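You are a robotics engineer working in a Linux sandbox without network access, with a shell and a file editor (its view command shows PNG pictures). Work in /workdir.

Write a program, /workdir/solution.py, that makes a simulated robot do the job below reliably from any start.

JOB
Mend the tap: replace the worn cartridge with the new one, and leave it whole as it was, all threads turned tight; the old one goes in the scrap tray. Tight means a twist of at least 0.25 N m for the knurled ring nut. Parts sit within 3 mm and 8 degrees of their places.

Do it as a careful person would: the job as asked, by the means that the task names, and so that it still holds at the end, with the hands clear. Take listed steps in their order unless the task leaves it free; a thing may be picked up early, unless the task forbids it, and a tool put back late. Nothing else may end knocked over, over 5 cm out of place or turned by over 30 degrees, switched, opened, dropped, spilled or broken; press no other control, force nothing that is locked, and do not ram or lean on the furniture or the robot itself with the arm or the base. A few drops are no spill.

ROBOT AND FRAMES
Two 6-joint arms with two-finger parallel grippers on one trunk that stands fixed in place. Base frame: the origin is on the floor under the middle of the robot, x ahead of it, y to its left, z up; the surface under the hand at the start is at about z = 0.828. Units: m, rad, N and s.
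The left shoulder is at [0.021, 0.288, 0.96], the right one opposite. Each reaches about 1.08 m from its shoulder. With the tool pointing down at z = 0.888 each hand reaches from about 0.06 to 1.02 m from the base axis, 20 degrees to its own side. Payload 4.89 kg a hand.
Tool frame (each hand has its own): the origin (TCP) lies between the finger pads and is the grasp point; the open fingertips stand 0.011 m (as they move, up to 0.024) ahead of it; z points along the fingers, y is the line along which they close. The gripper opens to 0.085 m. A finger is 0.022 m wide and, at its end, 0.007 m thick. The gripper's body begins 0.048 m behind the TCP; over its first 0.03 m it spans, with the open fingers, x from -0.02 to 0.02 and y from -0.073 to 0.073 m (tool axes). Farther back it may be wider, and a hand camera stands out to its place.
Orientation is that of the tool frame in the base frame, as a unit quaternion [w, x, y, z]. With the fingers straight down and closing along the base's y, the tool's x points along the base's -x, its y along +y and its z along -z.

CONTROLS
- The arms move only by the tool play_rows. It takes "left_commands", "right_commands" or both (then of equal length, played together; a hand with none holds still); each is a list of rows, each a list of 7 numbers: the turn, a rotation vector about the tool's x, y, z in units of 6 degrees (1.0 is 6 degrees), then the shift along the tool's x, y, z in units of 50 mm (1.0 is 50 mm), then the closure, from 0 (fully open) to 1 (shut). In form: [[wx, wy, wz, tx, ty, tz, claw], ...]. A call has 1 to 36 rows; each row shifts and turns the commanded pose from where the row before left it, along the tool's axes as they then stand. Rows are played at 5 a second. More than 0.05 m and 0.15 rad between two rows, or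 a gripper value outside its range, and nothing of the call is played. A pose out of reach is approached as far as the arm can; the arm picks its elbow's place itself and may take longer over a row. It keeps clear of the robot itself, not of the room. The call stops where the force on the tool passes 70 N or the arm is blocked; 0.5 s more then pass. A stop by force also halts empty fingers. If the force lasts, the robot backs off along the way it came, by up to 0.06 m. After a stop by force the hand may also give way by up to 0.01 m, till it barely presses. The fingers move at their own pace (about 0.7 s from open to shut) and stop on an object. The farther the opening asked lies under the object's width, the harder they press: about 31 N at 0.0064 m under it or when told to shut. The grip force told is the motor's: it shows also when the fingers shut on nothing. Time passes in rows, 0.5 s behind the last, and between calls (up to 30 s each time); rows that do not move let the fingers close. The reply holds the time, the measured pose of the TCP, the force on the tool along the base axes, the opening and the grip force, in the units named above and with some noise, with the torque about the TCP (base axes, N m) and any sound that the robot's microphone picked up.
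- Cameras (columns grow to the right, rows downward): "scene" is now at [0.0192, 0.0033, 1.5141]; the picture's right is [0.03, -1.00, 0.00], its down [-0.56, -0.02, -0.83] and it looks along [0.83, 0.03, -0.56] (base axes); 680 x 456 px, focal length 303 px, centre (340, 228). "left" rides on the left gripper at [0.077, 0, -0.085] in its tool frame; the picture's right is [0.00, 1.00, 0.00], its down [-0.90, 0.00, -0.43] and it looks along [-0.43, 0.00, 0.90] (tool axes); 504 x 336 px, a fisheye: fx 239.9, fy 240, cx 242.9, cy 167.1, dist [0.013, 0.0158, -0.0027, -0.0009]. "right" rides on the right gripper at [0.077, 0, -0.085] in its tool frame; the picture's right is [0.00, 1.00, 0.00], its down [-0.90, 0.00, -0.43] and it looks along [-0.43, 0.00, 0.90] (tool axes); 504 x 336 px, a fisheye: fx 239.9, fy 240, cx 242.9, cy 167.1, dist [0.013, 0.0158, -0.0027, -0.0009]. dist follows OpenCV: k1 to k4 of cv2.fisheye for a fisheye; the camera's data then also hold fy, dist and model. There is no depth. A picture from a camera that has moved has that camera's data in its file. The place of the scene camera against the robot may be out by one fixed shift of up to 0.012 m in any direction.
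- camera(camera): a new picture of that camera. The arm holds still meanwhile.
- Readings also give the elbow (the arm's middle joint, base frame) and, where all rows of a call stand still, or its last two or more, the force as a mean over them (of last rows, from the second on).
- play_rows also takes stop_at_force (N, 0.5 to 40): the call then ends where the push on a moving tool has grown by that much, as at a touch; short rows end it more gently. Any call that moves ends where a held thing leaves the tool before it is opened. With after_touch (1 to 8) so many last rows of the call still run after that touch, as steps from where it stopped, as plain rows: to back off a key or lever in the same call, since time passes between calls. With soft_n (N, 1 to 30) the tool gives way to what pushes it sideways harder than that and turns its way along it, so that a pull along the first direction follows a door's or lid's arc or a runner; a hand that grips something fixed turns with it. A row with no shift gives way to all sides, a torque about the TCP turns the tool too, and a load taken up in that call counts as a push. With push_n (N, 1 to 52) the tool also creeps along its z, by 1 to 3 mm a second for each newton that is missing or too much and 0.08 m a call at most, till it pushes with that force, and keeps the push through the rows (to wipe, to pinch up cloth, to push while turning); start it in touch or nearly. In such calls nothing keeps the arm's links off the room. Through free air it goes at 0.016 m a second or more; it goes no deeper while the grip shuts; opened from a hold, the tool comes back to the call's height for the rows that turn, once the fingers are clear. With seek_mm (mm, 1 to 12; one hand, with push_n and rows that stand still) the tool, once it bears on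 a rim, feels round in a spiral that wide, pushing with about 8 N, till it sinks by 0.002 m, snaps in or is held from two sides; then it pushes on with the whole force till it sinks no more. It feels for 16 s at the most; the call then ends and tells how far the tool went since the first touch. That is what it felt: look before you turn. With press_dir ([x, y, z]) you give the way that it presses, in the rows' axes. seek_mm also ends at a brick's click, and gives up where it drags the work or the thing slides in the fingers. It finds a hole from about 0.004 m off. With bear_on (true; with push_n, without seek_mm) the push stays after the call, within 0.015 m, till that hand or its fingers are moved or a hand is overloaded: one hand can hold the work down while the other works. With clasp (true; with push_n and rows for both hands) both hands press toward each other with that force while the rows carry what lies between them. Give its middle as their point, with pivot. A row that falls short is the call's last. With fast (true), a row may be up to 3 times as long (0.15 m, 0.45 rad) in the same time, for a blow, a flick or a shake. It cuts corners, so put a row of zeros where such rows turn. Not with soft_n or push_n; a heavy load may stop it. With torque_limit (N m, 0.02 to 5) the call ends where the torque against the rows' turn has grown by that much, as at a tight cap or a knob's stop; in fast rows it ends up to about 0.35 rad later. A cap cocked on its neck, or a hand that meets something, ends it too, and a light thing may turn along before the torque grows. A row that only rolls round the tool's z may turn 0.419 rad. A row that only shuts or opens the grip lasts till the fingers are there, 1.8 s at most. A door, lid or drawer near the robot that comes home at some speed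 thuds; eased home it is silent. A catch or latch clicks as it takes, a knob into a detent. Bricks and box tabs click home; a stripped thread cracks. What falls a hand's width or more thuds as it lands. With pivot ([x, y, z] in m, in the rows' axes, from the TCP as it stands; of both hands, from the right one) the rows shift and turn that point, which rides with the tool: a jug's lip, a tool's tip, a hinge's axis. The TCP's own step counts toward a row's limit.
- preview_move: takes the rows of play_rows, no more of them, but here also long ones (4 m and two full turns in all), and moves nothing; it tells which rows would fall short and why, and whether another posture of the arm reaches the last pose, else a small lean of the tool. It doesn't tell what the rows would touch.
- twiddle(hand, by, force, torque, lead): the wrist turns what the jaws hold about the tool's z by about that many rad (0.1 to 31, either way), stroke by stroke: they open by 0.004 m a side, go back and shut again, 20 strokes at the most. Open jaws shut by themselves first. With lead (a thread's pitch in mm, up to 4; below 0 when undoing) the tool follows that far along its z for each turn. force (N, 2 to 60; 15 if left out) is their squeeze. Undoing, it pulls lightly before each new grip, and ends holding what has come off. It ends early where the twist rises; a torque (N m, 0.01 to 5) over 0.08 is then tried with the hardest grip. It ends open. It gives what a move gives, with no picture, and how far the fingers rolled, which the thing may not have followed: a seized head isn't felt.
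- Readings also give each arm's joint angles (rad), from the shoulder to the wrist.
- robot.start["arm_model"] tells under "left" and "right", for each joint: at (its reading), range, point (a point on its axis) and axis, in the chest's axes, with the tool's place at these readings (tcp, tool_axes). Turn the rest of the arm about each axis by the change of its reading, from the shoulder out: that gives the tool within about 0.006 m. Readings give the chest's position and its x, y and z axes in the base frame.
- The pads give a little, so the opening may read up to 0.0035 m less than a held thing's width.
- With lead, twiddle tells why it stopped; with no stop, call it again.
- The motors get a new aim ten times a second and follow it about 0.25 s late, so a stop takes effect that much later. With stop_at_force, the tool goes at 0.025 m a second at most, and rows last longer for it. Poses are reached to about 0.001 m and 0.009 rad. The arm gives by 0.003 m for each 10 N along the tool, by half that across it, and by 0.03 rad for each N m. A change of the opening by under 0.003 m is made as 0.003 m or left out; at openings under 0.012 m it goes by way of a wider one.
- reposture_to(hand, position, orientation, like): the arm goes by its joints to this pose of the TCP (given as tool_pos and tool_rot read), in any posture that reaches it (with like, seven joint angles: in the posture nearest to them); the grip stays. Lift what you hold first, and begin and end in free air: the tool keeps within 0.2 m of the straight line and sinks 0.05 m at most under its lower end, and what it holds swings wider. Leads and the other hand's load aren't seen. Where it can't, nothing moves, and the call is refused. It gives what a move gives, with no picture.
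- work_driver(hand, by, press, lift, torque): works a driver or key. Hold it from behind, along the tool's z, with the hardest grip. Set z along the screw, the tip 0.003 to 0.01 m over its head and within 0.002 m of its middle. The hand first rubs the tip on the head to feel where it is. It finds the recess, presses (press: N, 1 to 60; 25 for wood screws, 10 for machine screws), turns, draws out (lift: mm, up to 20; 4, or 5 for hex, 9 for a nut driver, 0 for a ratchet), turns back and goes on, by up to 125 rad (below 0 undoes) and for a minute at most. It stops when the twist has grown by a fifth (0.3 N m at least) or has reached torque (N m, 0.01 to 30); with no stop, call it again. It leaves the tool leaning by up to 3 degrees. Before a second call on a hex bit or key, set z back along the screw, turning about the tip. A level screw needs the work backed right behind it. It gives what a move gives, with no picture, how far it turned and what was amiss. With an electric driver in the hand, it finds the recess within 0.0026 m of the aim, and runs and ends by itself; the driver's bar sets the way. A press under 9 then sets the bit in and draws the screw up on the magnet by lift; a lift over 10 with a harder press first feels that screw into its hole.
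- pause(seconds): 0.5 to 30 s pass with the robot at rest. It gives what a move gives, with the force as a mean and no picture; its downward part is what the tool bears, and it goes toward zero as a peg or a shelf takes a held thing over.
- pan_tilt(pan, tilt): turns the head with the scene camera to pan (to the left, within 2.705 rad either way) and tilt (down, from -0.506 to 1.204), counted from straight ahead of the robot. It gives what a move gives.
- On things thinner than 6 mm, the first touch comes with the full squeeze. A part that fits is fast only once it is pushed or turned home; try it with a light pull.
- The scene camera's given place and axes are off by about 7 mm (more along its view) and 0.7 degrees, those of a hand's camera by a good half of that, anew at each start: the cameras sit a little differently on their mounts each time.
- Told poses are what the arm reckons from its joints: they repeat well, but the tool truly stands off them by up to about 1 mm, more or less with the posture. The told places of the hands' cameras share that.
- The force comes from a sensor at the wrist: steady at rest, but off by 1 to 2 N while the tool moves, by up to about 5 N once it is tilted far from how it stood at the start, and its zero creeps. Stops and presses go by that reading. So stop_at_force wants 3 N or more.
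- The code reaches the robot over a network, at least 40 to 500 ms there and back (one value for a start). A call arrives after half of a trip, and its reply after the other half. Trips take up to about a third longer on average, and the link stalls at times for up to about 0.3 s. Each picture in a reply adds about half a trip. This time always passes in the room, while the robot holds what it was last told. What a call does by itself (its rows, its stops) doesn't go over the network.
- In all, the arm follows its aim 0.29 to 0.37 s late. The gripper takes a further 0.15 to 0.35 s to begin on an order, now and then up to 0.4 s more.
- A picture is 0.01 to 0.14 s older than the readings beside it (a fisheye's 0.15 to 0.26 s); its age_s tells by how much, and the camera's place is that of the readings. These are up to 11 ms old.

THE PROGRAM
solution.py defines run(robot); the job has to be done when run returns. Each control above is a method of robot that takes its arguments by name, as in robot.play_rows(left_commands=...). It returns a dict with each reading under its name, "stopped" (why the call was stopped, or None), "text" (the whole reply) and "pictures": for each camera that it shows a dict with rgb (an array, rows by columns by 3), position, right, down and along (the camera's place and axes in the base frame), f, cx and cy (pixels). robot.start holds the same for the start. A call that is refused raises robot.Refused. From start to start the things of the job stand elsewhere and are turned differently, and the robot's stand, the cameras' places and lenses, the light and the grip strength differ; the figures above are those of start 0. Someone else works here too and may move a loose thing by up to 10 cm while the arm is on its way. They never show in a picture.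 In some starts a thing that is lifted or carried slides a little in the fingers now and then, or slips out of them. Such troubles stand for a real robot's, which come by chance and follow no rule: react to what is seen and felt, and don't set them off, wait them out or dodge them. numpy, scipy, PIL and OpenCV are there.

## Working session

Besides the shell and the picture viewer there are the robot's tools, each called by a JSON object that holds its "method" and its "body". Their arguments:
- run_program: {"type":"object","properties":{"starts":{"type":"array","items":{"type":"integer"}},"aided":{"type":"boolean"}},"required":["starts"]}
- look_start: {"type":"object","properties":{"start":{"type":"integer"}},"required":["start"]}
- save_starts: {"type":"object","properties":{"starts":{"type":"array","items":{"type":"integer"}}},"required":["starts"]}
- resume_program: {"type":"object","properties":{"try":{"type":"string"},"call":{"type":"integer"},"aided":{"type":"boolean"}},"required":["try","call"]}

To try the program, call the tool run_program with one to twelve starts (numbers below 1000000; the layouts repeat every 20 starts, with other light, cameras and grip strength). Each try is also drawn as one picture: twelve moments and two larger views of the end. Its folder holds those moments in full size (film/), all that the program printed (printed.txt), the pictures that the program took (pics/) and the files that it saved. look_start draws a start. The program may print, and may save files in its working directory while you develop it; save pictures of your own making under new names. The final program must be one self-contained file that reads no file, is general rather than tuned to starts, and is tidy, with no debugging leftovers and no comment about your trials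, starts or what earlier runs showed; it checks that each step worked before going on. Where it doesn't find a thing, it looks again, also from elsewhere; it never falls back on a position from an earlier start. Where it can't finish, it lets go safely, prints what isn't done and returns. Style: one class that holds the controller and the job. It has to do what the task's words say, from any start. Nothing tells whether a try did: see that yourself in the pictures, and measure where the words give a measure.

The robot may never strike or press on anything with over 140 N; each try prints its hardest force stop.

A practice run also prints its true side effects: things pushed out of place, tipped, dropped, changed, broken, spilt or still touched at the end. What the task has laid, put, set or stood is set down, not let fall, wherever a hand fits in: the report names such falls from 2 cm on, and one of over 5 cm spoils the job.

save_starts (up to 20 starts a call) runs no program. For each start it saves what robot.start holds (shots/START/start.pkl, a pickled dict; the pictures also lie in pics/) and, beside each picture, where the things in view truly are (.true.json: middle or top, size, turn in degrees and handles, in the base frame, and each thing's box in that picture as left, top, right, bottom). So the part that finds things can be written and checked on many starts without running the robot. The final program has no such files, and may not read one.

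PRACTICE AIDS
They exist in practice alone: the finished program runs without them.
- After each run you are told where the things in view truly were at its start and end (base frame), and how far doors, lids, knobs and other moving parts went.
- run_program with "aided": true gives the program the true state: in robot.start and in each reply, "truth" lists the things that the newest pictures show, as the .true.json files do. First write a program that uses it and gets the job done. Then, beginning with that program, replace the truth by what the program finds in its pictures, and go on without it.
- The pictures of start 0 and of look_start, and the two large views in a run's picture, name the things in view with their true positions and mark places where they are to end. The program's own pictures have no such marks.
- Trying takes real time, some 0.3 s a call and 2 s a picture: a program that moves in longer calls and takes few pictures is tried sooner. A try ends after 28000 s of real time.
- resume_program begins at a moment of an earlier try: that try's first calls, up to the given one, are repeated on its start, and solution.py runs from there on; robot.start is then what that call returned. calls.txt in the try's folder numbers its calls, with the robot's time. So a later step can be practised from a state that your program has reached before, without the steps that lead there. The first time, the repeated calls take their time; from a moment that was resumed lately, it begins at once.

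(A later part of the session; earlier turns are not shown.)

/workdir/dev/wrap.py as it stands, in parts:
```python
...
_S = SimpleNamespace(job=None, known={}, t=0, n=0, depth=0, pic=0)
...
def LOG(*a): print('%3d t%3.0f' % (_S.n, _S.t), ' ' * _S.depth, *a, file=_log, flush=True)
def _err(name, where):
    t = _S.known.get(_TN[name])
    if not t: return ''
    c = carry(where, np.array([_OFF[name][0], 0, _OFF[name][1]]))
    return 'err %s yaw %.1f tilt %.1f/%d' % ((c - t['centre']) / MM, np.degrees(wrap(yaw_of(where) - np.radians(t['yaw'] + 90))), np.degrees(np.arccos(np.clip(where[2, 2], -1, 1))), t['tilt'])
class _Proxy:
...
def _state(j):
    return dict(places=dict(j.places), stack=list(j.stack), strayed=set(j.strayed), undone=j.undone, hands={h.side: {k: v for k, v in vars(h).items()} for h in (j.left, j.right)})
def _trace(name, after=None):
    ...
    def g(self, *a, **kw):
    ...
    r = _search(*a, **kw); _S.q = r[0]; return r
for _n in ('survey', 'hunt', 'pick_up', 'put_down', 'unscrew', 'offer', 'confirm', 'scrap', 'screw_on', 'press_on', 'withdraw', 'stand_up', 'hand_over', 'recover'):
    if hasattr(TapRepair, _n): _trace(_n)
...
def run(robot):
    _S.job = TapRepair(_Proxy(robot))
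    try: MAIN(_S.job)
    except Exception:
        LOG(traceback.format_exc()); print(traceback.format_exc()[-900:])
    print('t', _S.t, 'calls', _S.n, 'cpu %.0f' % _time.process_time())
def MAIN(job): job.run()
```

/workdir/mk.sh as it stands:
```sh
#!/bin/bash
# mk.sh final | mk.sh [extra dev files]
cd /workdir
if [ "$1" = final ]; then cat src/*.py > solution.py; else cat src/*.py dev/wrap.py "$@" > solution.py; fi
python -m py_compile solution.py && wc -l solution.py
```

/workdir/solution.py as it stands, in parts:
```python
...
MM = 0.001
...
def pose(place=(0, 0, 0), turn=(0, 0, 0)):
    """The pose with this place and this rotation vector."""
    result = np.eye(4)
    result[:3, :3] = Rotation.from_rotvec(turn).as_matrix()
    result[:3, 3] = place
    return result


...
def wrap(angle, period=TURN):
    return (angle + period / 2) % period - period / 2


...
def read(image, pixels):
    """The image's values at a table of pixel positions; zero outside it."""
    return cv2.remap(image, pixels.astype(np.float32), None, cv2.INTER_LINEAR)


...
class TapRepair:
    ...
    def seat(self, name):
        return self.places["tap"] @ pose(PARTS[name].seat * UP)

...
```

```bash
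cd /workdir; sed -n '421,$p' src/50_job.py
```

```text
        for yaw, pitch in [(middle - 2.4, 0), (middle - 0.8, 0), (0, 0.45), (middle + 0.8, 0), (middle + 2.4, 0)]:
            self.travel(hand, self.over(hand, self.places["tap"], TRAVEL + 0.015, yaw, pitch))
            views.append(self.look(hand))
        views.append(view_of(tray, TRAVEL + 0.04))
        groups = [make_group(self.bodies(name), shifted(self.places[name], (BENCH - self.places[name][2, 3]) * UP),
                             ON_BENCH) for name in ("tap", tray)]
        for _ in range(2):
            fit(views, groups, MOUNT, reaches=(12, 10, 8, 6, 4, 3, 2, 2, 1.5))
        self.places["tap"], self.places[tray] = (group.pose for group in groups)
        if min(match(view, self.tap_bodies())[0] for view in views[:-1]) < SEEN:
            raise RuntimeError("the views of the tap do not agree")
        hand.mount = inverse(views[0].told) @ views[0].pose
        return views[-1]

    def survey(self):
        hand, name = self.left, "new cartridge"
        scene = make_view(self.robot.camera(camera="scene")["pictures"]["scene"], np.eye(4))
        for thing in FLOORS:
            self.spot(scene, thing, WORKPLACE, 0.42)
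        view = self.calibrate(hand, "parts tray")
        middle = pose(self.floor_under(self.places["parts tray"])[1])
        score, self.places[name] = search(view, self.bodies(name), [(middle, 0)], 0.17, ON_BENCH)
        if score < SEEN:
            self.find(hand, name)

    # ------------------------------------------------------------------------------------------ picking and placing

    def obstacles(self, but):
        things = [name for name in FLOORS if name in self.places] + self.standing(but)
        return cKDTree(np.vstack([carry(self.places[name] @ within, part.samples[::3, 0])
                                  for name in things for shape, within in self.bodies(name) for part in shape]))

    def choose(self, hand, tools, opening, obstacles=None, enough=0.01):
        """The first of these tool poses that is in reach and has enough room, or else the one with the most."""
        points, best = hand_points(opening), (0.0015, None)
        for tool in tools:
            room = 1 if obstacles is None else min(
                obstacles.query(carry(tool, points) + rise * UP, distance_upper_bound=enough)[0].min()
                for rise in (0, 0.03, 0.06))
            if (room > best[0] and carry(tool, points)[:, 2].min() > self.floor_under(tool)[1][2] + 0.002
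                    and all(self.joints(hand, shifted(tool, rise * UP)) is not None for rise in (0, 0.04))):
                best = (room, tool)
                if room > enough:
                    break
        if best[1] is None:
            raise RuntimeError(f"the {hand.side} hand has no room for the work")
        return best[1]

    def berth(self, hand, name, grip, stance):
        """The tool pose at which a part in this grip and stance is set down in its tray, far from the other parts."""
        tray, rated = PARTS[name].tray, []
        others = cKDTree(np.vstack([[9, 9], *[carry(self.places[part], HULLS[part])[:, :2]
                                              for part in self.standing(name)]]))
        for turn in ANY_TURN:
            where = grounded(name, upright((0, 0, 0), turn) @ stance, FLOORS[tray] * UP)
            own = carry(where, HULLS[name][::5])
            free = np.maximum(SHAPES[tray][0].high - own.max(0) - [0.02, 0.04, 0], 0) * [1, 1, 0]
            for shift in lattice(-free, free, 0.02) if tray == "parts tray" else np.zeros((1, 3)):
                room = min(others.query(carry(self.places[tray], own + shift)[:, :2])[0].min(), 0.12)
                tool = self.places[tray] @ shifted(where, shift) @ inverse(grip)
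                awkward = angle_between(where if name == "lever" else tool,
                                        inverse(self.places[tray]) @ self.places["tap"] if name == "lever"
                                        else self.tool(hand))
                if tool[0, 2] > 0.7 * np.linalg.norm(tool[:2, 2]) - 0.1:    # a leaning hand stays on the robot's side
                    rated.append((room - 0.01 * awkward, tool))
        tools = [tool for _, tool in sorted(rated, key=lambda entry: -entry[0])[:150]]
        return self.choose(hand, tools, PARTS[name].girth + 0.016, self.obstacles(name))

    def upright_grip(self, hand, name):
        """The tool pose at which to grip a part that stands."""
        part, where = PARTS[name], self.place_of(name)
        turns = part.keyed if len(part.keyed) else ANY_TURN + 0.9 * self.setbacks
        if name == "worn cartridge":
            outward = np.arctan2(*(where[:2, 3] - hand.model["point"][0][:2])[::-1])
            tools = [tool_down(carry(where, 0.046 * UP), outward + turn, 0.25) @ pose((0, 0, -0.0195)) for turn in turns]
        else:
            heading = 0 if len(part.keyed) else -yaw_of(where)
            tools = [where @ tool_down(part.grip * UP, heading + turn) for turn in turns]
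        if len(part.keyed):
            tools = [tool for tool in tools if self.joints(hand, self.seat(name) @ inverse(where) @ tool) is not None]
        return self.choose(hand, tools, part.width + 0.016, None if name in self.stack else self.obstacles(name))

    def lying_grip(self, hand, name):
        """How to grip a part that lies: the tool's pose, the opening, and the stance to set it down in.

        One that is upside down is laid on its side; one on its side is tipped up far enough to come to stand.
        """
        part, where = PARTS[name], self.places[name]
        axis, tilt, plans = where[:3, 2], tilt_of(where), []
        point, width = carry(where, part.waist * UP), part.girth
        if tilt > 2.5:
            turns = np.array([0.5, -0.5]) if name == "lever" else ANY_TURN + 0.9 * self.setbacks
            hinges, goal = [where[:3, :3] @ [np.sin(turn), -np.cos(turn), 0] for turn in turns], np.pi / 2
        else:
            hinges, goal = [unit(np.cross(axis, UP))], part.settles
        by_handle = name == "lever" and tilt <= 2.5
        if by_handle:
            point, width = carry(where, np.array([-0.036, 0, 0.0255])), 0.006
        for hinge in hinges:
            stance = pose(turn=(tilt - goal) * hinge) @ where
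            for closing in (axis, -axis) if by_handle else (hinge, -hinge):
                for lean in np.arange(-3, 4) * 0.26:
                    tool = (tool_across(point, closing) @ pose(turn=(0, lean, 0))
                            @ pose((0, 0, 0.008 - finger_reach(width))))
                    leans = [np.arccos(-at[2, 2]) for at in (tool, stance @ inverse(where) @ tool)]
                    if leans[1] < 1.15:
                        plans.append((leans[0] + max(leans[1] - 0.9, 0), tool, stance))
        plans, obstacles = sorted(plans, key=lambda plan: plan[0]), self.obstacles(name)
        for _, tool, stance in plans:
            try:
                self.choose(hand, [tool], width + 0.016, obstacles)
                self.berth(hand, name, inverse(tool) @ where, stance)
                return tool, width, stance
            except RuntimeError:
                continue
        raise RuntimeError(f"the {name} cannot be gripped where it lies")

    def close_on(self, hand, name, tool, width):
        """Lower the open fingers round the part and shut them on it."""
        self.go(hand, shifted(tool, min(self.tool(hand)[2, 3] - tool[2, 3] - 0.012, 0.05) * UP))
        self.go(hand, tool, 0.8 * MM, stop_at_force=8)
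        self.set_opening(hand, 0)
        if abs(self.width(hand) - width) > 0.005 or self.width(hand) < 0.002:
            raise RuntimeError(f"the fingers did not shut on the {name}")

    def hover_over(self, hand, tool):
        return self.raised(hand, tool, min(tool[2, 3] + 0.075, TRAVEL))

    def pick_up(self, hand, name):
        """Get a part into the hand, from the tap or wherever it is. One that is to be fitted is stood up first."""
        for _ in range(5):
            if name in self.strayed:
                self.find(hand, name)
            if tilt_of(self.place_of(name)) < 0.7:
                break
            tool, width, stance = self.lying_grip(hand, name)
            self.set_opening(hand, width + 0.016)
            self.travel(hand, self.hover_over(hand, tool))
            self.strayed.add(name)
            self.close_on(hand, name, tool, width)
            self.lift(hand, name, stance)
            if name == "worn cartridge":
                return
            self.put_down(hand)
        else:
            raise RuntimeError(f"the {name} does not come to stand")
        self.set_opening(hand, PARTS[name].width + 0.016)
        self.approach(hand, "tap" if name in self.stack else name,
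                      lambda: self.hover_over(hand, self.upright_grip(hand, name)))
        tool = self.upright_grip(hand, name)
        if name not in self.stack:
            self.strayed.add(name)
        self.close_on(hand, name, tool, PARTS[name].width)
        if name == "nut" and name in self.stack:
            self.unscrew(hand)
        self.lift(hand, name, np.eye(4))

    def lift(self, hand, name, stance):
        """Lift the part that the fingers have shut on. It is to be set down in this stance."""
        start, fitted = self.tool(hand), name in self.stack
        hand.holds, hand.width, hand.stance = name, self.width(hand), stance
        hand.grip = inverse(start) @ self.place_of(name)
        self.stack = [part for part in self.stack if part != name]
        self.strayed.add(name)
        if self.move(hand, shifted(start, 0.012 * UP), speed=0.015, stop_at_force=8 if name == "nut" else 20):
            self.release(hand)
            if fitted or distance(start, self.places["tap"]) < 0.01:
                self.note_fitted(name)
            raise RuntimeError(f"the {name} does not come free")
        self.go(hand, shifted(start, np.clip(TRAVEL - 0.012 - start[2, 3], 0.012, 0.06) * UP), speed=0.05)

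    def let_go(self, hand):
        """Note that the hand holds its part no more, and where the part then was."""
        name, hand.holds = hand.holds, None
        self.places[name] = self.tool(hand) @ hand.grip
        return name

    def release(self, hand):
        self.let_go(hand)
        self.set_opening(hand, self.width(hand) + 0.016)

    def note_fitted(self, name):
        self.places.pop(name, None)
        self.strayed.discard(name)
        self.stack.append(name)

    def put_down(self, hand):
        """Set the held part down in its tray, and see that it stands there if it is meant to."""
        name = hand.holds

        def target():
            return self.berth(hand, name, hand.grip, hand.stance)

        view = self.approach(hand, PARTS[name].tray, lambda: self.raised(hand, target(), BENCH + 0.19))
        for part in self.standing(name):
            if in_sight(view, carry(self.places[part], HULLS[part]), []).mean() > 0.9:
                self.measure(view, part)
        tool = target()
        self.travel(hand, shifted(tool, 0.1 * UP))
        self.go(hand, shifted(tool, 0.025 * UP), speed=0.06)
        if not any(self.touch(hand, self.tool(hand)[2, 3] - tool[2, 3] + 0.018, 3.5)
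                   and self.tool(hand)[2, 3] < tool[2, 3] + 0.014 for _ in range(3)):
            raise RuntimeError(f"the {name} did not touch down in its tray")
        self.release(hand)
        self.go(hand, self.tool(hand) @ pose((0, 0, -0.04)), speed=0.05)
        self.go(hand, shifted(self.tool(hand), 0.03 * UP))
        if tilt_of(hand.stance) == 0:
            self.places[name] = upright(self.floor_under(self.places[name])[1], yaw_of(self.places[name]))
            if not self.measure(self.look(hand), name):
                raise RuntimeError(f"the {name} does not stand where it was set down")
            self.strayed.discard(name)
        elif name == "worn cartridge":
            self.find(hand, name)

    # ------------------------------------------------------------------------------------------ taking apart

    def in_tray(self, name):
        if name not in self.standing(None):
            return False
        middle = self.places[name] @ pose(PARTS[name].waist * UP)
        return self.floor_under(middle, 0.012)[0] == PARTS[name].tray and middle[2, 3] < BENCH + 0.04

    def put_away(self, hand, name):
        """Bring a part to its tray, from the tap or from wherever it has got to."""
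        if not self.in_tray(name):
            self.pick_up(hand, name)
            self.put_down(hand)
        if not self.in_tray(name):
            raise RuntimeError(f"the {name} is not in its tray")

    def regrip_nut(self, hand, yaw):
        """Open the fingers, turn them to this yaw round the nut, and shut them on it again."""
        self.set_opening(hand, PARTS["nut"].width + 0.016)
        risen = THREAD_PITCH * np.clip(THREAD_TURNS - self.engaged / TURN, 0, THREAD_TURNS)
        tool = tool_down(carry(self.seat("nut"), (PARTS["nut"].grip - 0.0015 + risen) * UP), yaw)
        self.go(hand, tool, 0.8 * MM)
        self.set_opening(hand, 0)
        if abs(self.width(hand) - PARTS["nut"].width) > 0.004:
            raise RuntimeError("the fingers did not shut on the nut")
        return tool

    def unscrew(self, hand):
        """Turn the nut back stroke by stroke, following its thread, until it is free."""
        middle, self.engaged = self.wrist_middle(hand), max(self.engaged, 0)
        while self.engaged > -0.15 * TURN:
            tool = self.regrip_nut(hand, middle - STROKE / 2)
            if self.move(hand, shifted(spun(tool, STROKE), THREAD_PITCH * STROKE / TURN * UP), torque_limit=0.7):
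                raise RuntimeError("the nut binds")
            self.engaged -= STROKE
        self.regrip_nut(hand, middle)

    def scrap(self):
        if self.right.mount is None:
            self.calibrate(self.right, "scrap tray")
        self.put_away(self.right, "worn cartridge")

    def check_scrap(self):
        """See that the worn cartridge is still in the scrap tray, and put it back if it is not."""
        hand, name = self.right, "worn cartridge"
        view = self.approach(hand, "scrap tray", lambda: self.over(hand, self.places["scrap tray"], BENCH + 0.17))
        if name in self.strayed or not self.measure(view, name):
            self.strayed.add(name)
            self.find(hand, name)
        self.put_away(hand, name)

    # ------------------------------------------------------------------------------------------ building up

    def gap(self, hand):
        """How far the held part is over its seat."""
        return (self.tool(hand) @ hand.grip)[2, 3] - self.seat(hand.holds)[2, 3]

    def offer(self, hand, name):
        """Fetch a part and lower it onto the tap until it rests on or just over its seat."""
        def target():
            turns = [0] if len(PARTS[name].keyed) else ANY_TURN + yaw_of(self.tool(hand)) - yaw_of(
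                self.seat(name) @ inverse(hand.grip))
            return self.choose(hand, [spun(self.seat(name), turn) @ inverse(hand.grip) for turn in turns], 0)

        def lower():
            self.touch(hand, max(self.gap(hand), 0) + 0.005, 6)
            return self.gap(hand) < PARTS[name].rests

        self.pick_up(hand, name)
        self.approach(hand, "tap", lambda: self.raised(hand, target()))
        entry = 0.04 if name == "new cartridge" else 0.178 - PARTS[name].seat
        self.go(hand, shifted(target(), entry * UP), 0.8 * MM)
        if lower() or lower():
            return
        self.look(hand)
        if lower():
            return
        self.wait(hand, 8, push_n=8, seek_mm=4)
        if lower():
            return
        for wiggle in (0.1, -0.2) if len(PARTS[name].keyed) else ():
            self.move(hand, spun(self.tool(hand), wiggle), push_n=5, torque_limit=0.2)
            if lower():
                return
        raise RuntimeError(f"the {name} does not go onto its seat")

    def confirm(self, hand, name):
        """Lift the open hand, and see that the part sits at its seat."""
        self.back_off(hand)
        self.stack = [part for part in self.stack if part != name]
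        view = self.look(hand)
        view.blockers.append((SHAPES[name], self.seat(name)))
        self.measure(view, "tap")
        view.blockers[-1:] = self.tap_bodies()
        shifts = np.outer(np.arange(-2, 12) * MM, UP)
        where = shifted(self.seat(name), shifts[match(view, [(SHAPES[name], self.seat(name))], shifts).argmax()])
        group = make_group(self.bodies(name), where, [0.0001, 0.0001, 0.004, 0, 0, 0.1])
        fit([view], [group])
        self.places[name] = group.pose
        if match(view, placed(group))[0] < 0.7 * SEEN or abs(group.pose[2, 3] - self.seat(name)[2, 3]) > 0.0025:
            self.strayed.add(name)
            raise RuntimeError(f"the {name} is not at its seat")
        self.note_fitted(name)

    def put_in_cartridge(self):
        self.offer(self.left, "new cartridge")
        self.release(self.left)
        self.confirm(self.left, "new cartridge")

    def press_on(self, name):
        """Put the dome or the lever on, and press until it snaps home."""
        hand = self.left
        self.sounds.clear()
        self.offer(hand, name)
        for force in (26, 38):
            self.touch(hand, 0.02, force)
            if any("snap" in sound for sound in self.sounds[-6:]):
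                self.release(hand)
                return self.confirm(hand, name)
        raise RuntimeError(f"the {name} did not snap home")

    def screw_on(self):
        """Put the nut on, run it down its thread, and turn it in small steps until it is tight."""
        hand = self.left
        self.offer(hand, "nut")
        self.release(hand)
        self.note_fitted("nut")
        middle, self.engaged = self.wrist_middle(hand), 0
        for _ in range(7):
            tool = self.regrip_nut(hand, middle + STROKE / 2)
            wrist = self.readings[hand.side + "_joint angles"][6]
            stopped = self.move(hand, spun(tool, -STROKE), push_n=3, torque_limit=0.15)
            self.engaged += abs(self.readings[hand.side + "_joint angles"][6] - wrist)
            if stopped and self.engaged > (THREAD_TURNS - 0.6) * TURN:
                break
        else:
            raise RuntimeError("the nut does not run down its thread")
        self.set_opening(hand, PARTS["nut"].width + 0.016)
        zero, twists = self.twist(hand), [0, 0]
        self.regrip_nut(hand, middle + STROKE / 2)
        while np.mean(twists[-3:]) < TIGHT:
            if len(twists) > 80:
                raise RuntimeError("the nut does not get tight")
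            self.move(hand, spun(self.tool(hand), -0.035))
            twists.append(self.twist(hand) - zero)
        self.confirm(hand, "nut")


def run(robot):
    TapRepair(robot).run()
```

```bash
cd /workdir; cat dev/lib2.py; cat dev/events.py; python - <<'E'
s=open('dev/wrap.py').read()
s=s.replace("undone=j.undone,","engaged=j.engaged, setbacks=j.setbacks,")
s=s.replace("""for _n in ('survey', 'hunt', 'pick_up', 'put_down', 'unscrew', 'offer', 'confirm', 'scrap', 'screw_on', 'press_on', 'withdraw', 'stand_up', 'hand_over', 'recover'):""","""for _n in ('survey', 'find', 'pick_up', 'put_down', 'unscrew', 'offer', 'scrap', 'check_scrap', 'screw_on', 'press_on', 'lying_grip', 'note_slip'):""")
s=s.replace("""def run(robot):
    _S.job""","""_locate = locate
def locate(*a, **kw):
    r = _locate(*a, **kw); _S.q = r[0]; _S.w = r[1]; return r
_trace('inspect', lambda s, r, h, n, w: '%s q%.2f %s %s' % (r, _S.q, _S.w[:3, 3] / MM, _err(n, _S.w)))
_trace('sighting', lambda s, r, v, n, *a: 'q%.2f %s %s' % (r[0], r[1][:3, 3] / MM, _err(n, r[1])))
_match = match
def match(*a, **kw):
    r = _match(*a, **kw); _S.m = r[0]; return r
_fit = fit
def fit(views, groups, *a, **kw):
    _fit(views, groups, *a, **kw); _S.g = groups[0]
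_trace('confirm', lambda s, r, h, n: 'q%.2f dz %.1f %s' % (_S.m, (_S.g.pose[2, 3] - s.seat(n)[2, 3]) / MM, _err(n, _S.g.pose)))
_print = print
_said = []
def print(*a, **kw):
    if 'file' in kw: return _print(*a, **kw)
    LOG('PRINT', *a); _said.append(' '.join(map(str, a)))
def run(robot):
    _S.job""")
s=s.replace("""print(traceback.format_exc()[-900:])
    print('t', _S.t, 'calls', _S.n, 'cpu %.0f' % _time.process_time())""","""_print(traceback.format_exc()[-900:])
    _print('t', _S.t, 'calls', _S.n, 'cpu %.0f' % _time.process_time(), 'troubles', len(_said) - 1, _said[-1][:100] if _said else '')""")
open('dev/wrap.py','w').write(s)
E
./mk.sh; python -m pyflakes src/../solution.py 2>&1 | head
```

```text
import sys,glob,pickle,time,json,copy
sys.path.insert(0,'/workdir/dev')
for _f in sorted(glob.glob('/workdir/src/*.py')): exec(compile(open(_f).read(),_f,'exec'))
from mont import mont
_src=open('/workdir/dev/lib.py').read().split('\n'); exec('\n'.join(_src[4:]))
cv2.setNumThreads(1)
def load(run,n):
    """job (state as at the picture), hand, view"""
    d=pickle.load(open(f'/workdir/runs/{run}/p{n:03d}.pkl','rb')); p=d['pic']; r=d['read']; st=d['state']
    j=TapRepair.__new__(TapRepair); j.readings=r; j.first_views=[]; j.sounds=[]
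    for k,v in st.items():
        if k!='hands': setattr(j,k,v)
    j.left=SimpleNamespace(**st['hands']['left']); j.right=SimpleNamespace(**st['hands']['right'])
    h=min((j.left,j.right),key=lambda h:np.linalg.norm(np.array(r[h.side+'_tool_pos'])-p['position']))
    v=make_view(p,np.eye(4) if h.mount is None or p.get('dist') is None else h.mount,[(gripper(j.width(h)),j.tool(h))]); v.rgb=p['rgb']
    v.truth={t['name']:t for t in d['truth'] or [] if 'tilt' in t}
    return j,h,v
def pics(run): return [int(f[-7:-4]) for f in sorted(glob.glob(f'/workdir/runs/{run}/p[0-9]*.pkl'))]
import sys,json,numpy as np
from scipy.spatial.transform import Rotation as Rot
np.set_printoptions(precision=1,suppress=True)
def q2R(q): return Rot.from_quat([q[1],q[2],q[3],q[0]]).as_matrix()
N=['spare mixer tap','new cartridge','worn cartridge','cover dome','tap lever','knurled ring nut','scrap tray','tap parts tray']
for run in sys.argv[1:]:
    print('==',run); prev={}; cur=None; snd=[]
    for k,l in enumerate(open(run+'/truth.jsonl')):
        r=json.loads(l)
        if r['L']: cur=r
        if r.get('heard'): snd.append('%.0f:%s'%(cur['t'],r['heard']))
        for n in N:
            if n not in r['things']: continue
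            v=r['things'][n]; p=np.array(v[:3]); rel={}
            for h in 'LR':
                R=q2R(cur[h+'q']); hy=np.degrees(np.arctan2(-R[0,1],R[1,1]))
                rel[h]=(R.T@(p-cur[h])*1000,(v[3]-hy+180)%360-180)
            if n in prev:
                p0,v0,rel0,t0=prev[n]
                still=np.linalg.norm(p-p0)<0.0025 and abs((v[3]-v0[3]+180)%360-180)<3 and abs(v[4]-v0[4])<2
                held=any(np.linalg.norm(rel[h][0]-rel0[h][0])<1.9 and abs((rel[h][1]-rel0[h][1]+180)%360-180)<2.5 for h in 'LR') and abs(v[4]-v0[4])<2
                if not still and not held:
                    h=min('LR',key=lambda h:np.linalg.norm(rel0[h][0]))
                    print('  t %.0f-%.0f'%(t0,cur['t']),n,v0,'->',v,'| in',h,rel0[h][0],round(rel0[h][1]),'->',rel[h][0],round(rel[h][1]),'w',cur[h+'w'])
            prev[n]=(p,v,rel,cur['t'])
    print('  ',' '.join(snd))
1383 solution.py
python3.13: No module named pyflakes
```

{"method": "run_program", "body": {"starts": [7,16], "aided": true}}

```text
start 7: the program ran to its end; ended at 744 s after 363 calls; force stops 0; side effects: none; picture: runs/016_start7/film.png
truly, at the start (base frame, m): spare mixer tap middle [0.57, -0.034, 0.895], turned -89.0 degrees; new cartridge middle [0.537, 0.172, 0.868], turned 77.0 degrees; cover dome middle [0.601, -0.034, 0.964], turned -89.0 degrees; tap lever middle [0.568, -0.034, 0.999], turned -89.0 degrees; scrap tray top [0.523, -0.234, 0.832], turned -71.0 degrees; tap parts tray middle [0.51, 0.276, 0.834], turned -96.0 degrees; measuring jug middle [0.74, 0.32, 0.9], turned 110.0 degrees; reading glasses middle [0.71, 0.1, 0.849], turned -78.0 degrees; scrap tray middle [0.523, -0.234, 0.843], turned -71.0 degrees
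truly, at the end (base frame, m): spare mixer tap middle [0.57, -0.034, 0.895], turned -89.0 degrees; cover dome middle [0.601, -0.034, 0.964], turned -95.0 degrees; tap lever middle [0.568, -0.034, 0.999], turned -90.0 degrees; worn cartridge middle [0.523, -0.234, 0.868], turned -102.0 degrees; scrap tray top [0.523, -0.234, 0.832], turned -71.0 degrees; tap parts tray middle [0.51, 0.276, 0.834], turned -96.0 degrees; ultraviolet box start button middle [0.663, -0.56, 0.861], slid to -0.0 (shut 0.0, open 0.003); paper tissue middle [0.51, -0.7, 0.828], its own corners [[0.437, -0.656, 0.828], [0.466, -0.773, 0.828], [0.583, -0.744, 0.828], [0.554, -0.627, 0.828]], 100% lying open
truly, parts that move: ultraviolet box start button slides from 0 (shut) to 3 (open) mm: -0 at the start, -0 to -0 on the way, -0 at the end; battery tester test button slides from 0 (shut) to 3 (open) mm: -0 at the start, -0 to -0 on the way, -0 at the end; scent diffuser lid turns from 0 (shut) to 110 (open) degrees: -0 at the start, -0 to -0 on the way, -0 at the end; scent diffuser mist button slides from 0 (shut) to 3 (open) mm: -0 at the start, -0 to -0 on the way, -0 at the end; top centre bench drawer slides from 0 (shut) to 380 (open) mm: 0 at the start, 0 to 0 on the way, 0 at the end; wax warmer heat dial turns from 0 (shut) to 180 (open) degrees: 0 at the start, 0 to 0 on the way, 0 at the end; middle centre bench drawer slides from 0 (shut) to 380 (open) mm: 0 at the start, 0 to 0 on the way, 0 at the end; ultraviolet box lid turns from 0 (shut) to 100 (open) degrees: -0 at the start, -0 to -0 on the way, -0 at the end
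t 743.7 calls 363 cpu 50 troubles 1 The tap is mended.

start 16: the program ran to its end; ended at 639 s after 313 calls; force stops 0; side effects: none; picture: runs/016_start16/film.png
truly, at the start (base frame, m): spare mixer tap middle [0.559, 0.025, 0.895], turned -88.0 degrees; new cartridge middle [0.498, 0.203, 0.868], turned -92.0 degrees; cover dome middle [0.59, 0.026, 0.964], turned -88.0 degrees; tap lever middle [0.557, 0.025, 0.999], turned -88.0 degrees; scrap tray top [0.548, -0.219, 0.832], turned -86.0 degrees; tap parts tray middle [0.552, 0.281, 0.834], turned -92.0 degrees; scrap tray middle [0.548, -0.219, 0.843], turned -86.0 degrees; rechargeable battery middle [0.73, -0.2, 0.853], turned -80.0 degrees; measuring jug middle [0.79, 0.32, 0.9], turned 110.0 degrees; rechargeable battery middle [0.75, -0.165, 0.853], turned -80.0 degrees; battery tester test button middle [0.746, -0.284, 0.851], slid to -0.0 (shut 0.0, open 0.003); silver ring middle [0.73, -0.04, 0.832], turned -90.0 degrees; battery tester middle [0.78, -0.28, 0.848], turned -84.0 degrees; reading glasses middle [0.76, 0.1, 0.849], turned -78.0 degrees
truly, at the end (base frame, m): spare mixer tap middle [0.559, 0.025, 0.895], turned -88.0 degrees; cover dome middle [0.59, 0.026, 0.964], turned -91.0 degrees; tap lever middle [0.557, 0.025, 0.999], turned -88.0 degrees; worn cartridge middle [0.55, -0.22, 0.868], turned -86.0 degrees; scrap tray top [0.548, -0.219, 0.832], turned -86.0 degrees; tap parts tray middle [0.552, 0.281, 0.834], turned -92.0 degrees; mixer tap leaflet middle [0.56, 0.718, 0.961], turned -95.0 degrees
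truly, parts that move: battery tester test button slides from 0 (shut) to 3 (open) mm: -0 at the start, -0 to -0 on the way, -0 at the end; top centre bench drawer slides from 0 (shut) to 380 (open) mm: 0 at the start, 0 to 0 on the way, 0 at the end; wax warmer heat dial turns from 0 (shut) to 180 (open) degrees: 0 at the start, 0 to 0 on the way, 0 at the end; middle centre bench drawer slides from 0 (shut) to 380 (open) mm: 0 at the start, 0 to 0 on the way, 0 at the end; ultraviolet box lid turns from 0 (shut) to 100 (open) degrees: -0 at the start, -0 to -0 on the way, -0 at the end; top right bench drawer slides from 0 (shut) to 380 (open) mm: 0 at the start, 0 to 0 on the way, 0 at the end
t 638.6 calls 313 cpu 30 troubles 0 The tap is mended.
```

```bash
cd /workdir; grep -v '^ *[0-9]* t *[0-9]* *\. ' runs/016_start7/log.txt | cut -c1-190
```

```text
  0 t  0  > survey
  1 t  0   = spot tap True q0.49 (array([590.4, -40.6, 828. ]), 'err [-10.6  -7.1   0.5] yaw 0.1 tilt 0.0/0') cpu11
  1 t  0   = spot parts tray True q0.82 (array([499.5, 271.9, 828. ]), 'err [-10.5  -4.1   0.5] yaw 0.6 tilt 0.0/0') cpu3
  1 t  0   = spot scrap tray True q0.65 (array([ 516.4, -243.6,  828. ]), 'err [-6.6 -9.6  0. ] yaw 1.0 tilt 0.0/0') cpu1
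  6 t 22    = measure tap True q0.65 err [-1.4 -3.5 -7.6] yaw -0.4 tilt 0.0/0 cpu1
  9 t 26    = measure tap True q0.63 err [-1.6 -3.5 -6.3] yaw 0.2 tilt 0.0/0 cpu1
 27 t 55    = measure parts tray True q0.83 err [-0.2 -4.6 -5.7] yaw 0.4 tilt 0.0/0 cpu0
 30 t 58    = measure parts tray True q0.85 err [-0.3 -4.3 -6.5] yaw 0.4 tilt 0.0/0 cpu0
 30 t 58   = calibrate left parts tray [ 2.2  3.8 -3.8] [5.3 4.3 5.4] err [-1.3  0.6  0.5] yaw -0.3 tilt 0.0/0 cpu5
 30 t 58  > pick_up left lever
 34 t 68   = measure tap True q0.66 err [-1.   0.4  0.5] yaw -0.3 tilt 0.0/0 cpu1
 39 t 77  > put_down left
 44 t 85   = measure_grip left lever q0.52 grip [ 0.  -0.5 25.1] [-0.  0.] err [-1.2 -0.6  0.1] yaw -0.0 tilt 0.2/0 PRIOR [-1.2 -0.6 -0.4] yaw -0.1 tilt 0.3/0 cpu0
 44 t 85   = measure parts tray True q0.82 err [-0.2 -1.5  0.5] yaw 0.2 tilt 0.0/0 cpu0
 44 t 85   = measure new cartridge True q0.39 err [-2.1 -1.7  0. ] yaw -36.9 tilt 0.0/0 cpu1
 52 t100   = measure lever True q0.75 err [-1.1 -0.   0.5] yaw 0.2 tilt 0.0/0 cpu0
 53 t103  > pick_up left dome
 59 t111   = measure tap True q0.68 err [-1.1  0.6  0.5] yaw -0.3 tilt 0.0/0 cpu1
 64 t122  > put_down left
 69 t130   = measure_grip left dome q0.55 grip [ 0.3 -0.3 23.2] [0.2 0.1] err [-1.3  0.6  0.8] yaw 0.1 tilt 0.2/0 PRIOR [-1.3  0.7  0.2] yaw 0.1 tilt 0.2/0 cpu0
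 69 t130   = measure parts tray True q0.81 err [ 0.2 -1.2  0.5] yaw -0.5 tilt 0.0/0 cpu0
 69 t130   = measure lever True q0.54 err [-1.6 -1.4  0.5] yaw -3.4 tilt 0.0/0 cpu0
 77 t143   = measure dome True q0.73 err [-1.3  0.3  0.5] yaw 0.1 tilt 0.0/0 cpu0
 78 t146  > pick_up left nut
 83 t154   = measure tap True q0.55 err [-0.7  0.5  0.5] yaw -0.3 tilt 0.0/0 cpu0
 86 t161   > unscrew left
111 t254  > put_down left
116 t261   = measure_grip left nut q0.31 grip [ 0.1 -0.5 22.7] [-0.2 -0.1] err [-0.2 -0.  -0.4] yaw -106.4 tilt 0.2/1 PRIOR [ 0.   0.2 -4.7] yaw -106.4 tilt 0.2/1 cpu0
116 t261   = measure parts tray True q0.83 err [-0.8 -1.1  0.5] yaw 0.5 tilt 0.0/0 cpu0
116 t261   = measure dome True q0.70 err [-2.  -0.5  0.5] yaw 0.1 tilt 0.0/0 cpu0
116 t261   = measure new cartridge True q0.57 err [-3.1  1.4  0. ] yaw 103.5 tilt 0.0/0 cpu0
124 t274   = measure nut True q0.40 err [-1.5  0.2  0. ] yaw -106.3 tilt 0.0/0 cpu0
125 t278  > scrap
130 t286    = measure tap True q0.58 err [-1.9  0.4  2.2] yaw -0.4 tilt 0.0/0 cpu0
148 t315    = measure scrap tray True q0.72 err [-0.2  0.3  0.5] yaw -0.1 tilt 0.0/0 cpu0
151 t318    = measure scrap tray True q0.68 err [-0.4  0.7 -4. ] yaw 0.0 tilt 0.0/0 cpu0
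151 t318   = calibrate right scrap tray [-0.1  1.3  4.4] [ 1.7 -0.7 -4.5] err [ 0.8 -0.2  0.5] yaw -0.1 tilt 0.0/0 cpu3
151 t318   > pick_up right worn cartridge
155 t325    = measure tap True q0.49 err [ 0.9 -0.6  0.5] yaw 0.3 tilt 0.0/0 cpu4
160 t338   > put_down right
165 t344    = measure_grip right worn cartridge q0.36 grip [11.8  0.2 63.6] [-14.1  -0.3] err [ 0.5 -0.5  1.1] yaw 0.6 tilt 0.2/1 PRIOR [ 0.8 -0.4  0.1] yaw 0.6 tilt 0.1/1 cpu0
165 t344    = measure scrap tray True q0.66 err [ 1.7 -0.3  0. ] yaw 0.4 tilt 0.0/0 cpu0
165 t344    = measure dome True q0.61 err [-0.9 -0.2  0.5] yaw 0.1 tilt 0.0/0 cpu0
165 t344    = measure nut False q0.17 err [-1.5  0.2  0. ] yaw -106.3 tilt 0.0/0 cpu0
165 t344    = measure new cartridge True q0.40 err [-3.  2.  0.] yaw -126.7 tilt 0.0/0 cpu0
173 t357    = measure worn cartridge True q0.48 err [1. 0. 0.] yaw 1.1 tilt 0.0/0 cpu0
174 t360  > offer left new cartridge
174 t360   > pick_up left new cartridge
181 t370    = measure new cartridge True q0.47 err [-1.2 -0.1  0. ] yaw 0.7 tilt 0.0/0 cpu1
186 t380    = measure new cartridge True q0.52 err [-1.2 -0.3 -0. ] yaw 0.3 tilt 0.0/0 cpu0
195 t398   = measure_grip left new cartridge q0.37 grip [-0.5  0.2 78.9] [ 0.  -0.1] err [ 0.2  1.7 -2.3] yaw 0.0 tilt 0.2/0 PRIOR [ 0.6  1.8 -0.5] yaw 0.0 tilt 0.2/0 cpu0
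195 t398   = measure tap True q0.61 err [-1.5  0.5  0.5] yaw 0.3 tilt 0.0/0 cpu0
196 t399   = gap left 40.2 cpu0
197 t404   = gap left -1.6 cpu0
201 t409   = measure tap True q0.57 err [-1.4  0.3  0.5] yaw 0.3 tilt 0.0/0 cpu0
201 t409  = confirm left new cartridge q0.48 dz -0.5 err [-0.9  1.  -0.5] yaw 0.1 tilt 0.0/0 cpu0
201 t409  > screw_on
201 t409   > offer left nut
201 t409    > pick_up left nut
207 t418     = measure nut True q0.47 err [-1.1  0.5  0. ] yaw -106.3 tilt 0.0/0 cpu0
212 t427     !! the fingers did not shut on the nut
212 t427  PRINT Trouble while trying to screw the ring nut tight: the fingers did not shut on the nut
214 t432  > screw_on
214 t432   > offer left nut
214 t432    > pick_up left nut
214 t432     > find left nut
230 t458      = inspect left nut False q0.08 [541.2 246.5 868.6] err [ 7.6 52.  34.4] yaw -9.6 tilt 42.9/0 cpu4
234 t470      = sighting nut q0.43 [537.6 192.8 828.7] err [-1.4 -1.2 -3.3] yaw -99.9 tilt 0.0/0 cpu2
249 t496      = inspect left nut True q0.59 [538.3 193.6 832. ] err [-0.7 -0.3  0. ] yaw -8.3 tilt 0.4/0 cpu4
255 t509     = measure nut True q0.54 err [-0.6 -0.1  0. ] yaw -8.3 tilt 0.0/0 cpu0
264 t526    = measure_grip left nut q0.33 grip [ 0.1  0.1 23.9] [-0.  -0.3] err [-0.3  0.9  0.7] yaw -8.3 tilt 0.0/0 PRIOR [-0.4  0.9  0.4] yaw -8.3 tilt 0.0/0 cpu0
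264 t526    = measure tap True q0.63 err [-0.9  0.4  0.5] yaw -0.1 tilt 0.0/0 cpu0
265 t528    = gap left 52.7 cpu0
266 t533    = gap left 4.9 cpu0
289 t613   = twist left 0.02 nut yaw 6.0 cpu0
293 t623   = twist left 0.23 nut yaw 4.0 cpu0
294 t624   = twist left 0.03 nut yaw 3.0 cpu0
295 t625   = twist left 0.18 nut yaw 1.0 cpu0
296 t626   = twist left 0.17 nut yaw -1.0 cpu0
297 t627   = twist left 0.47 nut yaw -3.0 cpu0
298 t628   = twist left 0.40 nut yaw -4.0 cpu0
299 t629   = twist left 0.56 nut yaw -6.0 cpu0
303 t634    = measure tap True q0.61 err [-1.4  0.4  0.5] yaw -0.1 tilt 0.0/0 cpu0
303 t634   = confirm left nut q0.49 dz -0.3 err [-1.4  0.9 -0.3] yaw -82.8 tilt 0.0/0 cpu0
304 t636  > press_on dome
304 t636   > offer left dome
304 t636    > pick_up left dome
310 t645     = measure dome True q0.76 err [-1.   0.3  0.5] yaw 0.1 tilt 0.0/0 cpu0
319 t663    = measure_grip left dome q0.50 grip [ 0.1 -0.4 23.7] [-0.1  0.5] err [-0.9  1.1  1. ] yaw 0.1 tilt 0.1/0 PRIOR [-0.9  1.2  0.3] yaw 0.1 tilt 0.1/0 cpu0
319 t663    = measure tap True q0.59 err [-1.   0.5  0.5] yaw -0.3 tilt 0.0/0 cpu0
320 t665    = gap left 57.4 cpu0
321 t671    = gap left 1.8 cpu0
326 t680    = measure tap True q0.70 err [-0.8  0.3  0.5] yaw -0.5 tilt 0.0/0 cpu1
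326 t680   = confirm left dome q0.56 dz 0.0 err [-0.8  0.6 -0.5] yaw 5.7 tilt 0.0/0 cpu1
327 t683  > press_on lever
327 t683   > offer left lever
327 t683    > pick_up left lever
333 t691     = measure lever True q0.75 err [-0.4  0.   0.5] yaw 0.1 tilt 0.0/0 cpu0
343 t710    = measure_grip left lever q0.51 grip [-0.   0.2 26.3] [-0.1 -0.2] err [ 0.6  0.8 -0.7] yaw 0.5 tilt 0.4/0 PRIOR [0.5 0.6 0.4] yaw 1.1 tilt 0.3/0 cpu0
343 t710    = measure tap True q0.71 err [-1.3  0.6  0.5] yaw -0.4 tilt 0.0/0 cpu1
346 t714    = gap left 25.2 cpu0
347 t717    = gap left 0.5 cpu0
352 t725    = measure tap True q0.69 err [-1.3  0.3  0.5] yaw -0.4 tilt 0.0/0 cpu1
352 t725   = confirm left lever q0.58 dz 0.5 err [-0.8  0.6 -0. ] yaw 0.1 tilt 0.0/0 cpu1
352 t725  > check_scrap
358 t735   = measure scrap tray True q0.63 err [ 2.3 -0.3  0. ] yaw 0.3 tilt 0.0/0 cpu0
358 t735   = measure worn cartridge True q0.50 err [1.3 0.3 0. ] yaw 1.1 tilt 0.0/0 cpu0
363 t744  PRINT The tap is mended.
```

View /workdir/runs/016_start7/film.png

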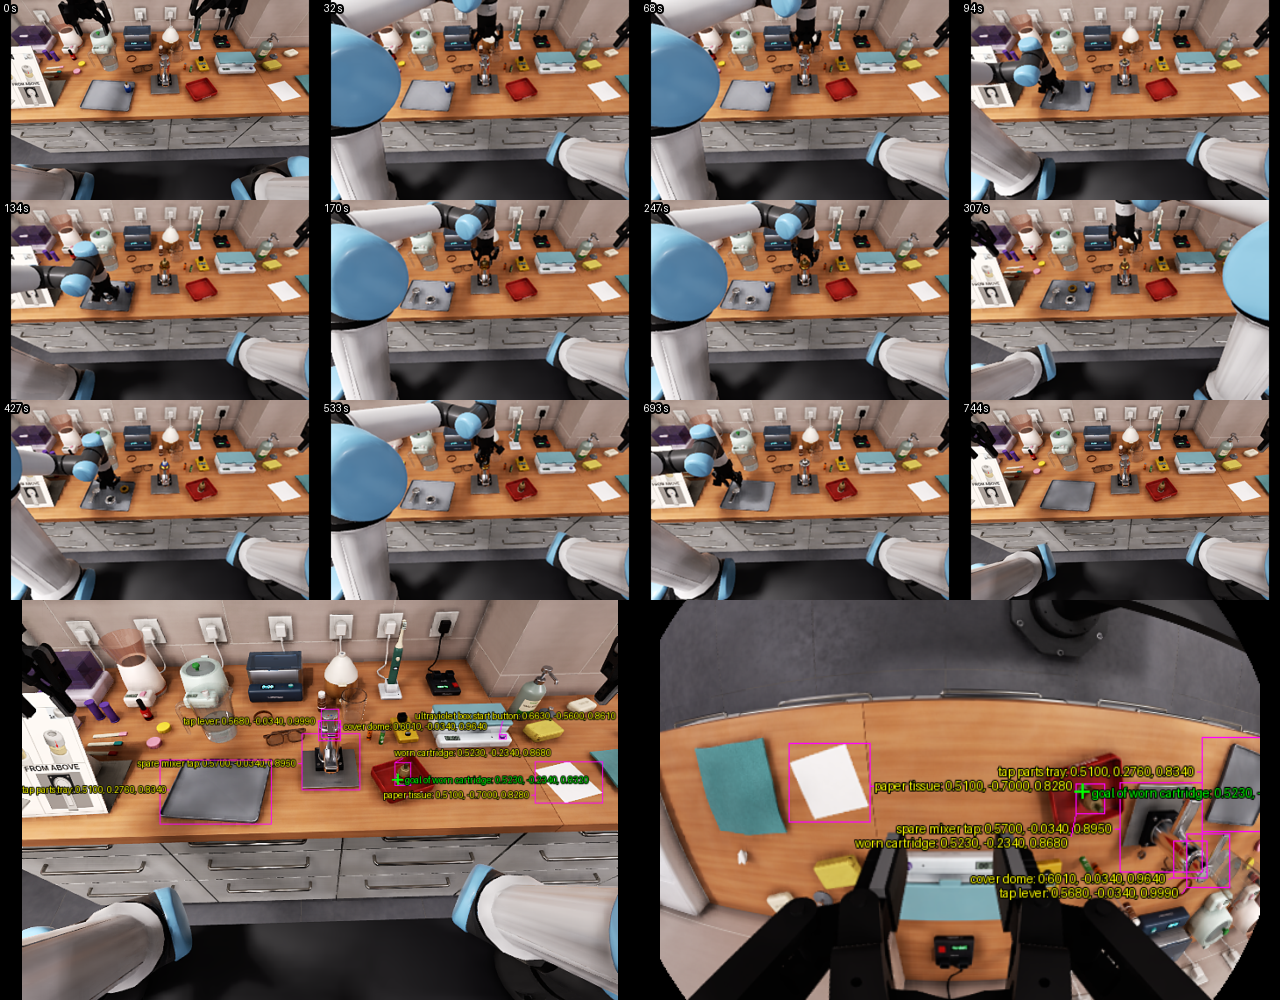

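```bash
cd /workdir; python dev/events.py runs/016_start7 runs/016_start16 | cut -c1-220; sed -n '/^20[1-9] /,/^21[4-9] /p' runs/016_start7/log.txt | cut -c1-170 | tail -22
```

```text
== runs/016_start7
  t 391-397 new cartridge [0.537, 0.172, 1.011, 77.0, 0] -> [0.6, -0.036, 1.01, -89.0, 0] | in L [-0.3  2.7 41. ] 180 -> [ 2.   1.9 41.5] 180 w 0.0119
  t 418-420 knurled ring nut [0.546, 0.261, 0.84, 11.0, 0] -> [0.545, 0.258, 0.84, 11.0, 0] | in L [-1.5 -0.3 90.5] 11 -> [-0.5 -4.1 65.8] 11 w 0.0655
  t 420-423 knurled ring nut [0.545, 0.258, 0.84, 11.0, 0] -> [0.54, 0.193, 0.84, 11.0, 0] | in L [-0.5 -4.1 65.8] 11 -> [  4.7 -68.8  19.2] 11 w 0.0655
  t 606-612 knurled ring nut [0.601, -0.034, 0.962, -161.0, 0] -> [0.601, -0.034, 0.961, 6.0, 0] | in L [ 0.5  0.1 14.4] 80 -> [-2.   0.  14.5] 80 w 0.0497
   76:pop 120:pop 674:snap 720:snap
== runs/016_start16
  t 206-214 knurled ring nut [0.59, 0.026, 0.963, 146.0, 0] -> [0.59, 0.026, 0.965, 80.0, 0] | in L [-0.9  0.3 14.9] -41 -> [ 0.1  0.8 14.1] -43 w 0.0488
  t 498-504 knurled ring nut [0.59, 0.026, 0.962, 172.0, 0] -> [0.59, 0.026, 0.961, -25.0, 0] | in L [-0.8  0.8 13.6] 48 -> [-0.6 -1.  13.7] 46 w 0.0488
   73:pop 117:pop 570:snap 614:snap
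201 t409   = measure tap True q0.57 err [-1.4  0.3  0.5] yaw 0.3 tilt 0.0/0 cpu0
201 t409  = confirm left new cartridge q0.48 dz -0.5 err [-0.9  1.  -0.5] yaw 0.1 tilt 0.0/0 cpu0
201 t409  > screw_on
201 t409   > offer left nut
201 t409    > pick_up left nut
203 t412     . l 1 at [ 599.1  -33.8 1051.6] F [ 0.2  0.4 -0.5] Tz 0.0 w65.5  
204 t415     . l 12 at [ 546.   261.5 1051.9] F [ 0.2  0.1 -0.3] Tz 0.01 w65.5  
205 t417     . l 4 at [544.5 261.3 930.4] F [ 0.3  0.2 -0.3] Tz 0.04 w65.5  
207 t418     = measure nut True q0.47 err [-1.1  0.5  0. ] yaw -106.3 tilt 0.0/0 cpu0
208 t420     . l 1 at [544.5 262.1 905.8] F [ 0.3  0.  -0.1] Tz 0.03 w65.5  
209 t423     . l 2 stop_a=8 at [545.  261.8 859.1] F [0.8 0.3 0.6] Tz 0.03 w65.5 the force on the tool changed by a 
210 t424     . l 1 stop_a=8 at [544.8 261.5 859.2] F [0.4 0.  0.6] Tz 0.03 w65.9 the force on the tool changed by a 
211 t425     . l 1 stop_a=8 at [544.9 261.5 859.1] F [0.1 0.9 1.6] Tz 0.0 w65.5 the force on the tool changed by a 
212 t427     !! the fingers did not shut on the nut
212 t427  PRINT Trouble while trying to screw the ring nut tight: the fingers did not shut on the nut
214 t432  . l 2 stop_a=18 at [544.6 261.5 913.7] F [-0.3  0.4 -0.5] Tz 0.02 w15.8  
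```

```bash
cd /workdir; ls runs/016_start7 | grep -v pkl; sed -n '207,213p' runs/016_start7/calls.txt | cut -c1-300; python - <<'E'
import json
for l in open('runs/016_start7/truth.jsonl'):
    r=json.loads(l)
    if 205<=r['n']<=215: print(r['n'],r['t'],r['L'],r['stopped'],r['things'].get('knurled ring nut'),r['things'].get('tap lever'),r['things'].get('cover dome'))
E
```

```text
calls.txt
film
film.png
log.txt
pics
printed.txt
solution.py
truth.jsonl
207 418.4 s camera
208 419.7 s play_rows
209 422.7 s play_rows
210 424.0 s play_rows
211 425.3 s play_rows
212 427.1 s play_rows
213 428.5 s play_rows
205 417.1 [0.5445, 0.2613, 0.9304] None [0.546, 0.261, 0.84, 11.0, 0] [0.492, 0.347, 0.849, -96.0, 0] [0.457, 0.254, 0.847, -97.0, 0]
206 418.3 [0.5445, 0.2613, 0.9305] None [0.546, 0.261, 0.84, 11.0, 0] [0.492, 0.347, 0.849, -96.0, 0] [0.457, 0.254, 0.847, -97.0, 0]
207 None None None [0.546, 0.261, 0.84, 11.0, 0] [0.492, 0.347, 0.849, -96.0, 0] [0.457, 0.254, 0.847, -97.0, 0]
208 419.7 [0.5445, 0.2621, 0.9058] None [0.545, 0.258, 0.84, 11.0, 0] [0.492, 0.347, 0.849, -96.0, 0] [0.457, 0.254, 0.847, -97.0, 0]
209 422.7 [0.545, 0.2618, 0.8591] stopped in row 2 (left hand): the force on the tool changed by as much as was asked; the commanded pose now lies on the row's line, as far along as the tool got [0.54, 0.193, 0.84, 11.0, 0] [0.492, 0.347, 0.849, -96.0, 0] [0.457, 0.254, 0.847, -97.0, 0]
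210 424.0 [0.5448, 0.2615, 0.8592] stopped in row 1 (left hand): the force on the tool changed by as much as was asked; the commanded pose now lies on the row's line, as far along as the tool got [0.54, 0.193, 0.84, 11.0, 0] [0.492, 0.347, 0.849, -96.0, 0] [0.457, 0.254, 0.847, -97.0, 0]
211 425.3 [0.5449, 0.2615, 0.8591] stopped in row 1 (left hand): the force on the tool changed by as much as was asked; the commanded pose now lies on the row's line, as far along as the tool got [0.54, 0.193, 0.84, 11.0, 0] [0.492, 0.347, 0.849, -96.0, 0] [0.457, 0.254, 0.847, -97.0, 0]
212 427.1 [0.5448, 0.2615, 0.8582] None [0.539, 0.194, 0.84, 10.0, 0] [0.492, 0.347, 0.849, -96.0, 0] [0.457, 0.254, 0.847, -97.0, 0]
213 428.5 [0.5448, 0.2615, 0.8583] None [0.539, 0.194, 0.84, 10.0, 0] [0.492, 0.347, 0.849, -96.0, 0] [0.457, 0.254, 0.847, -97.0, 0]
214 431.5 [0.5446, 0.2615, 0.9137] None [0.539, 0.194, 0.84, 10.0, 0] [0.492, 0.347, 0.849, -96.0, 0] [0.457, 0.254, 0.847, -97.0, 0]
215 433.3 [0.5446, 0.2615, 0.9137] None [0.539, 0.194, 0.84, 10.0, 0] [0.492, 0.347, 0.849, -96.0, 0] [0.457, 0.254, 0.847, -97.0, 0]
```

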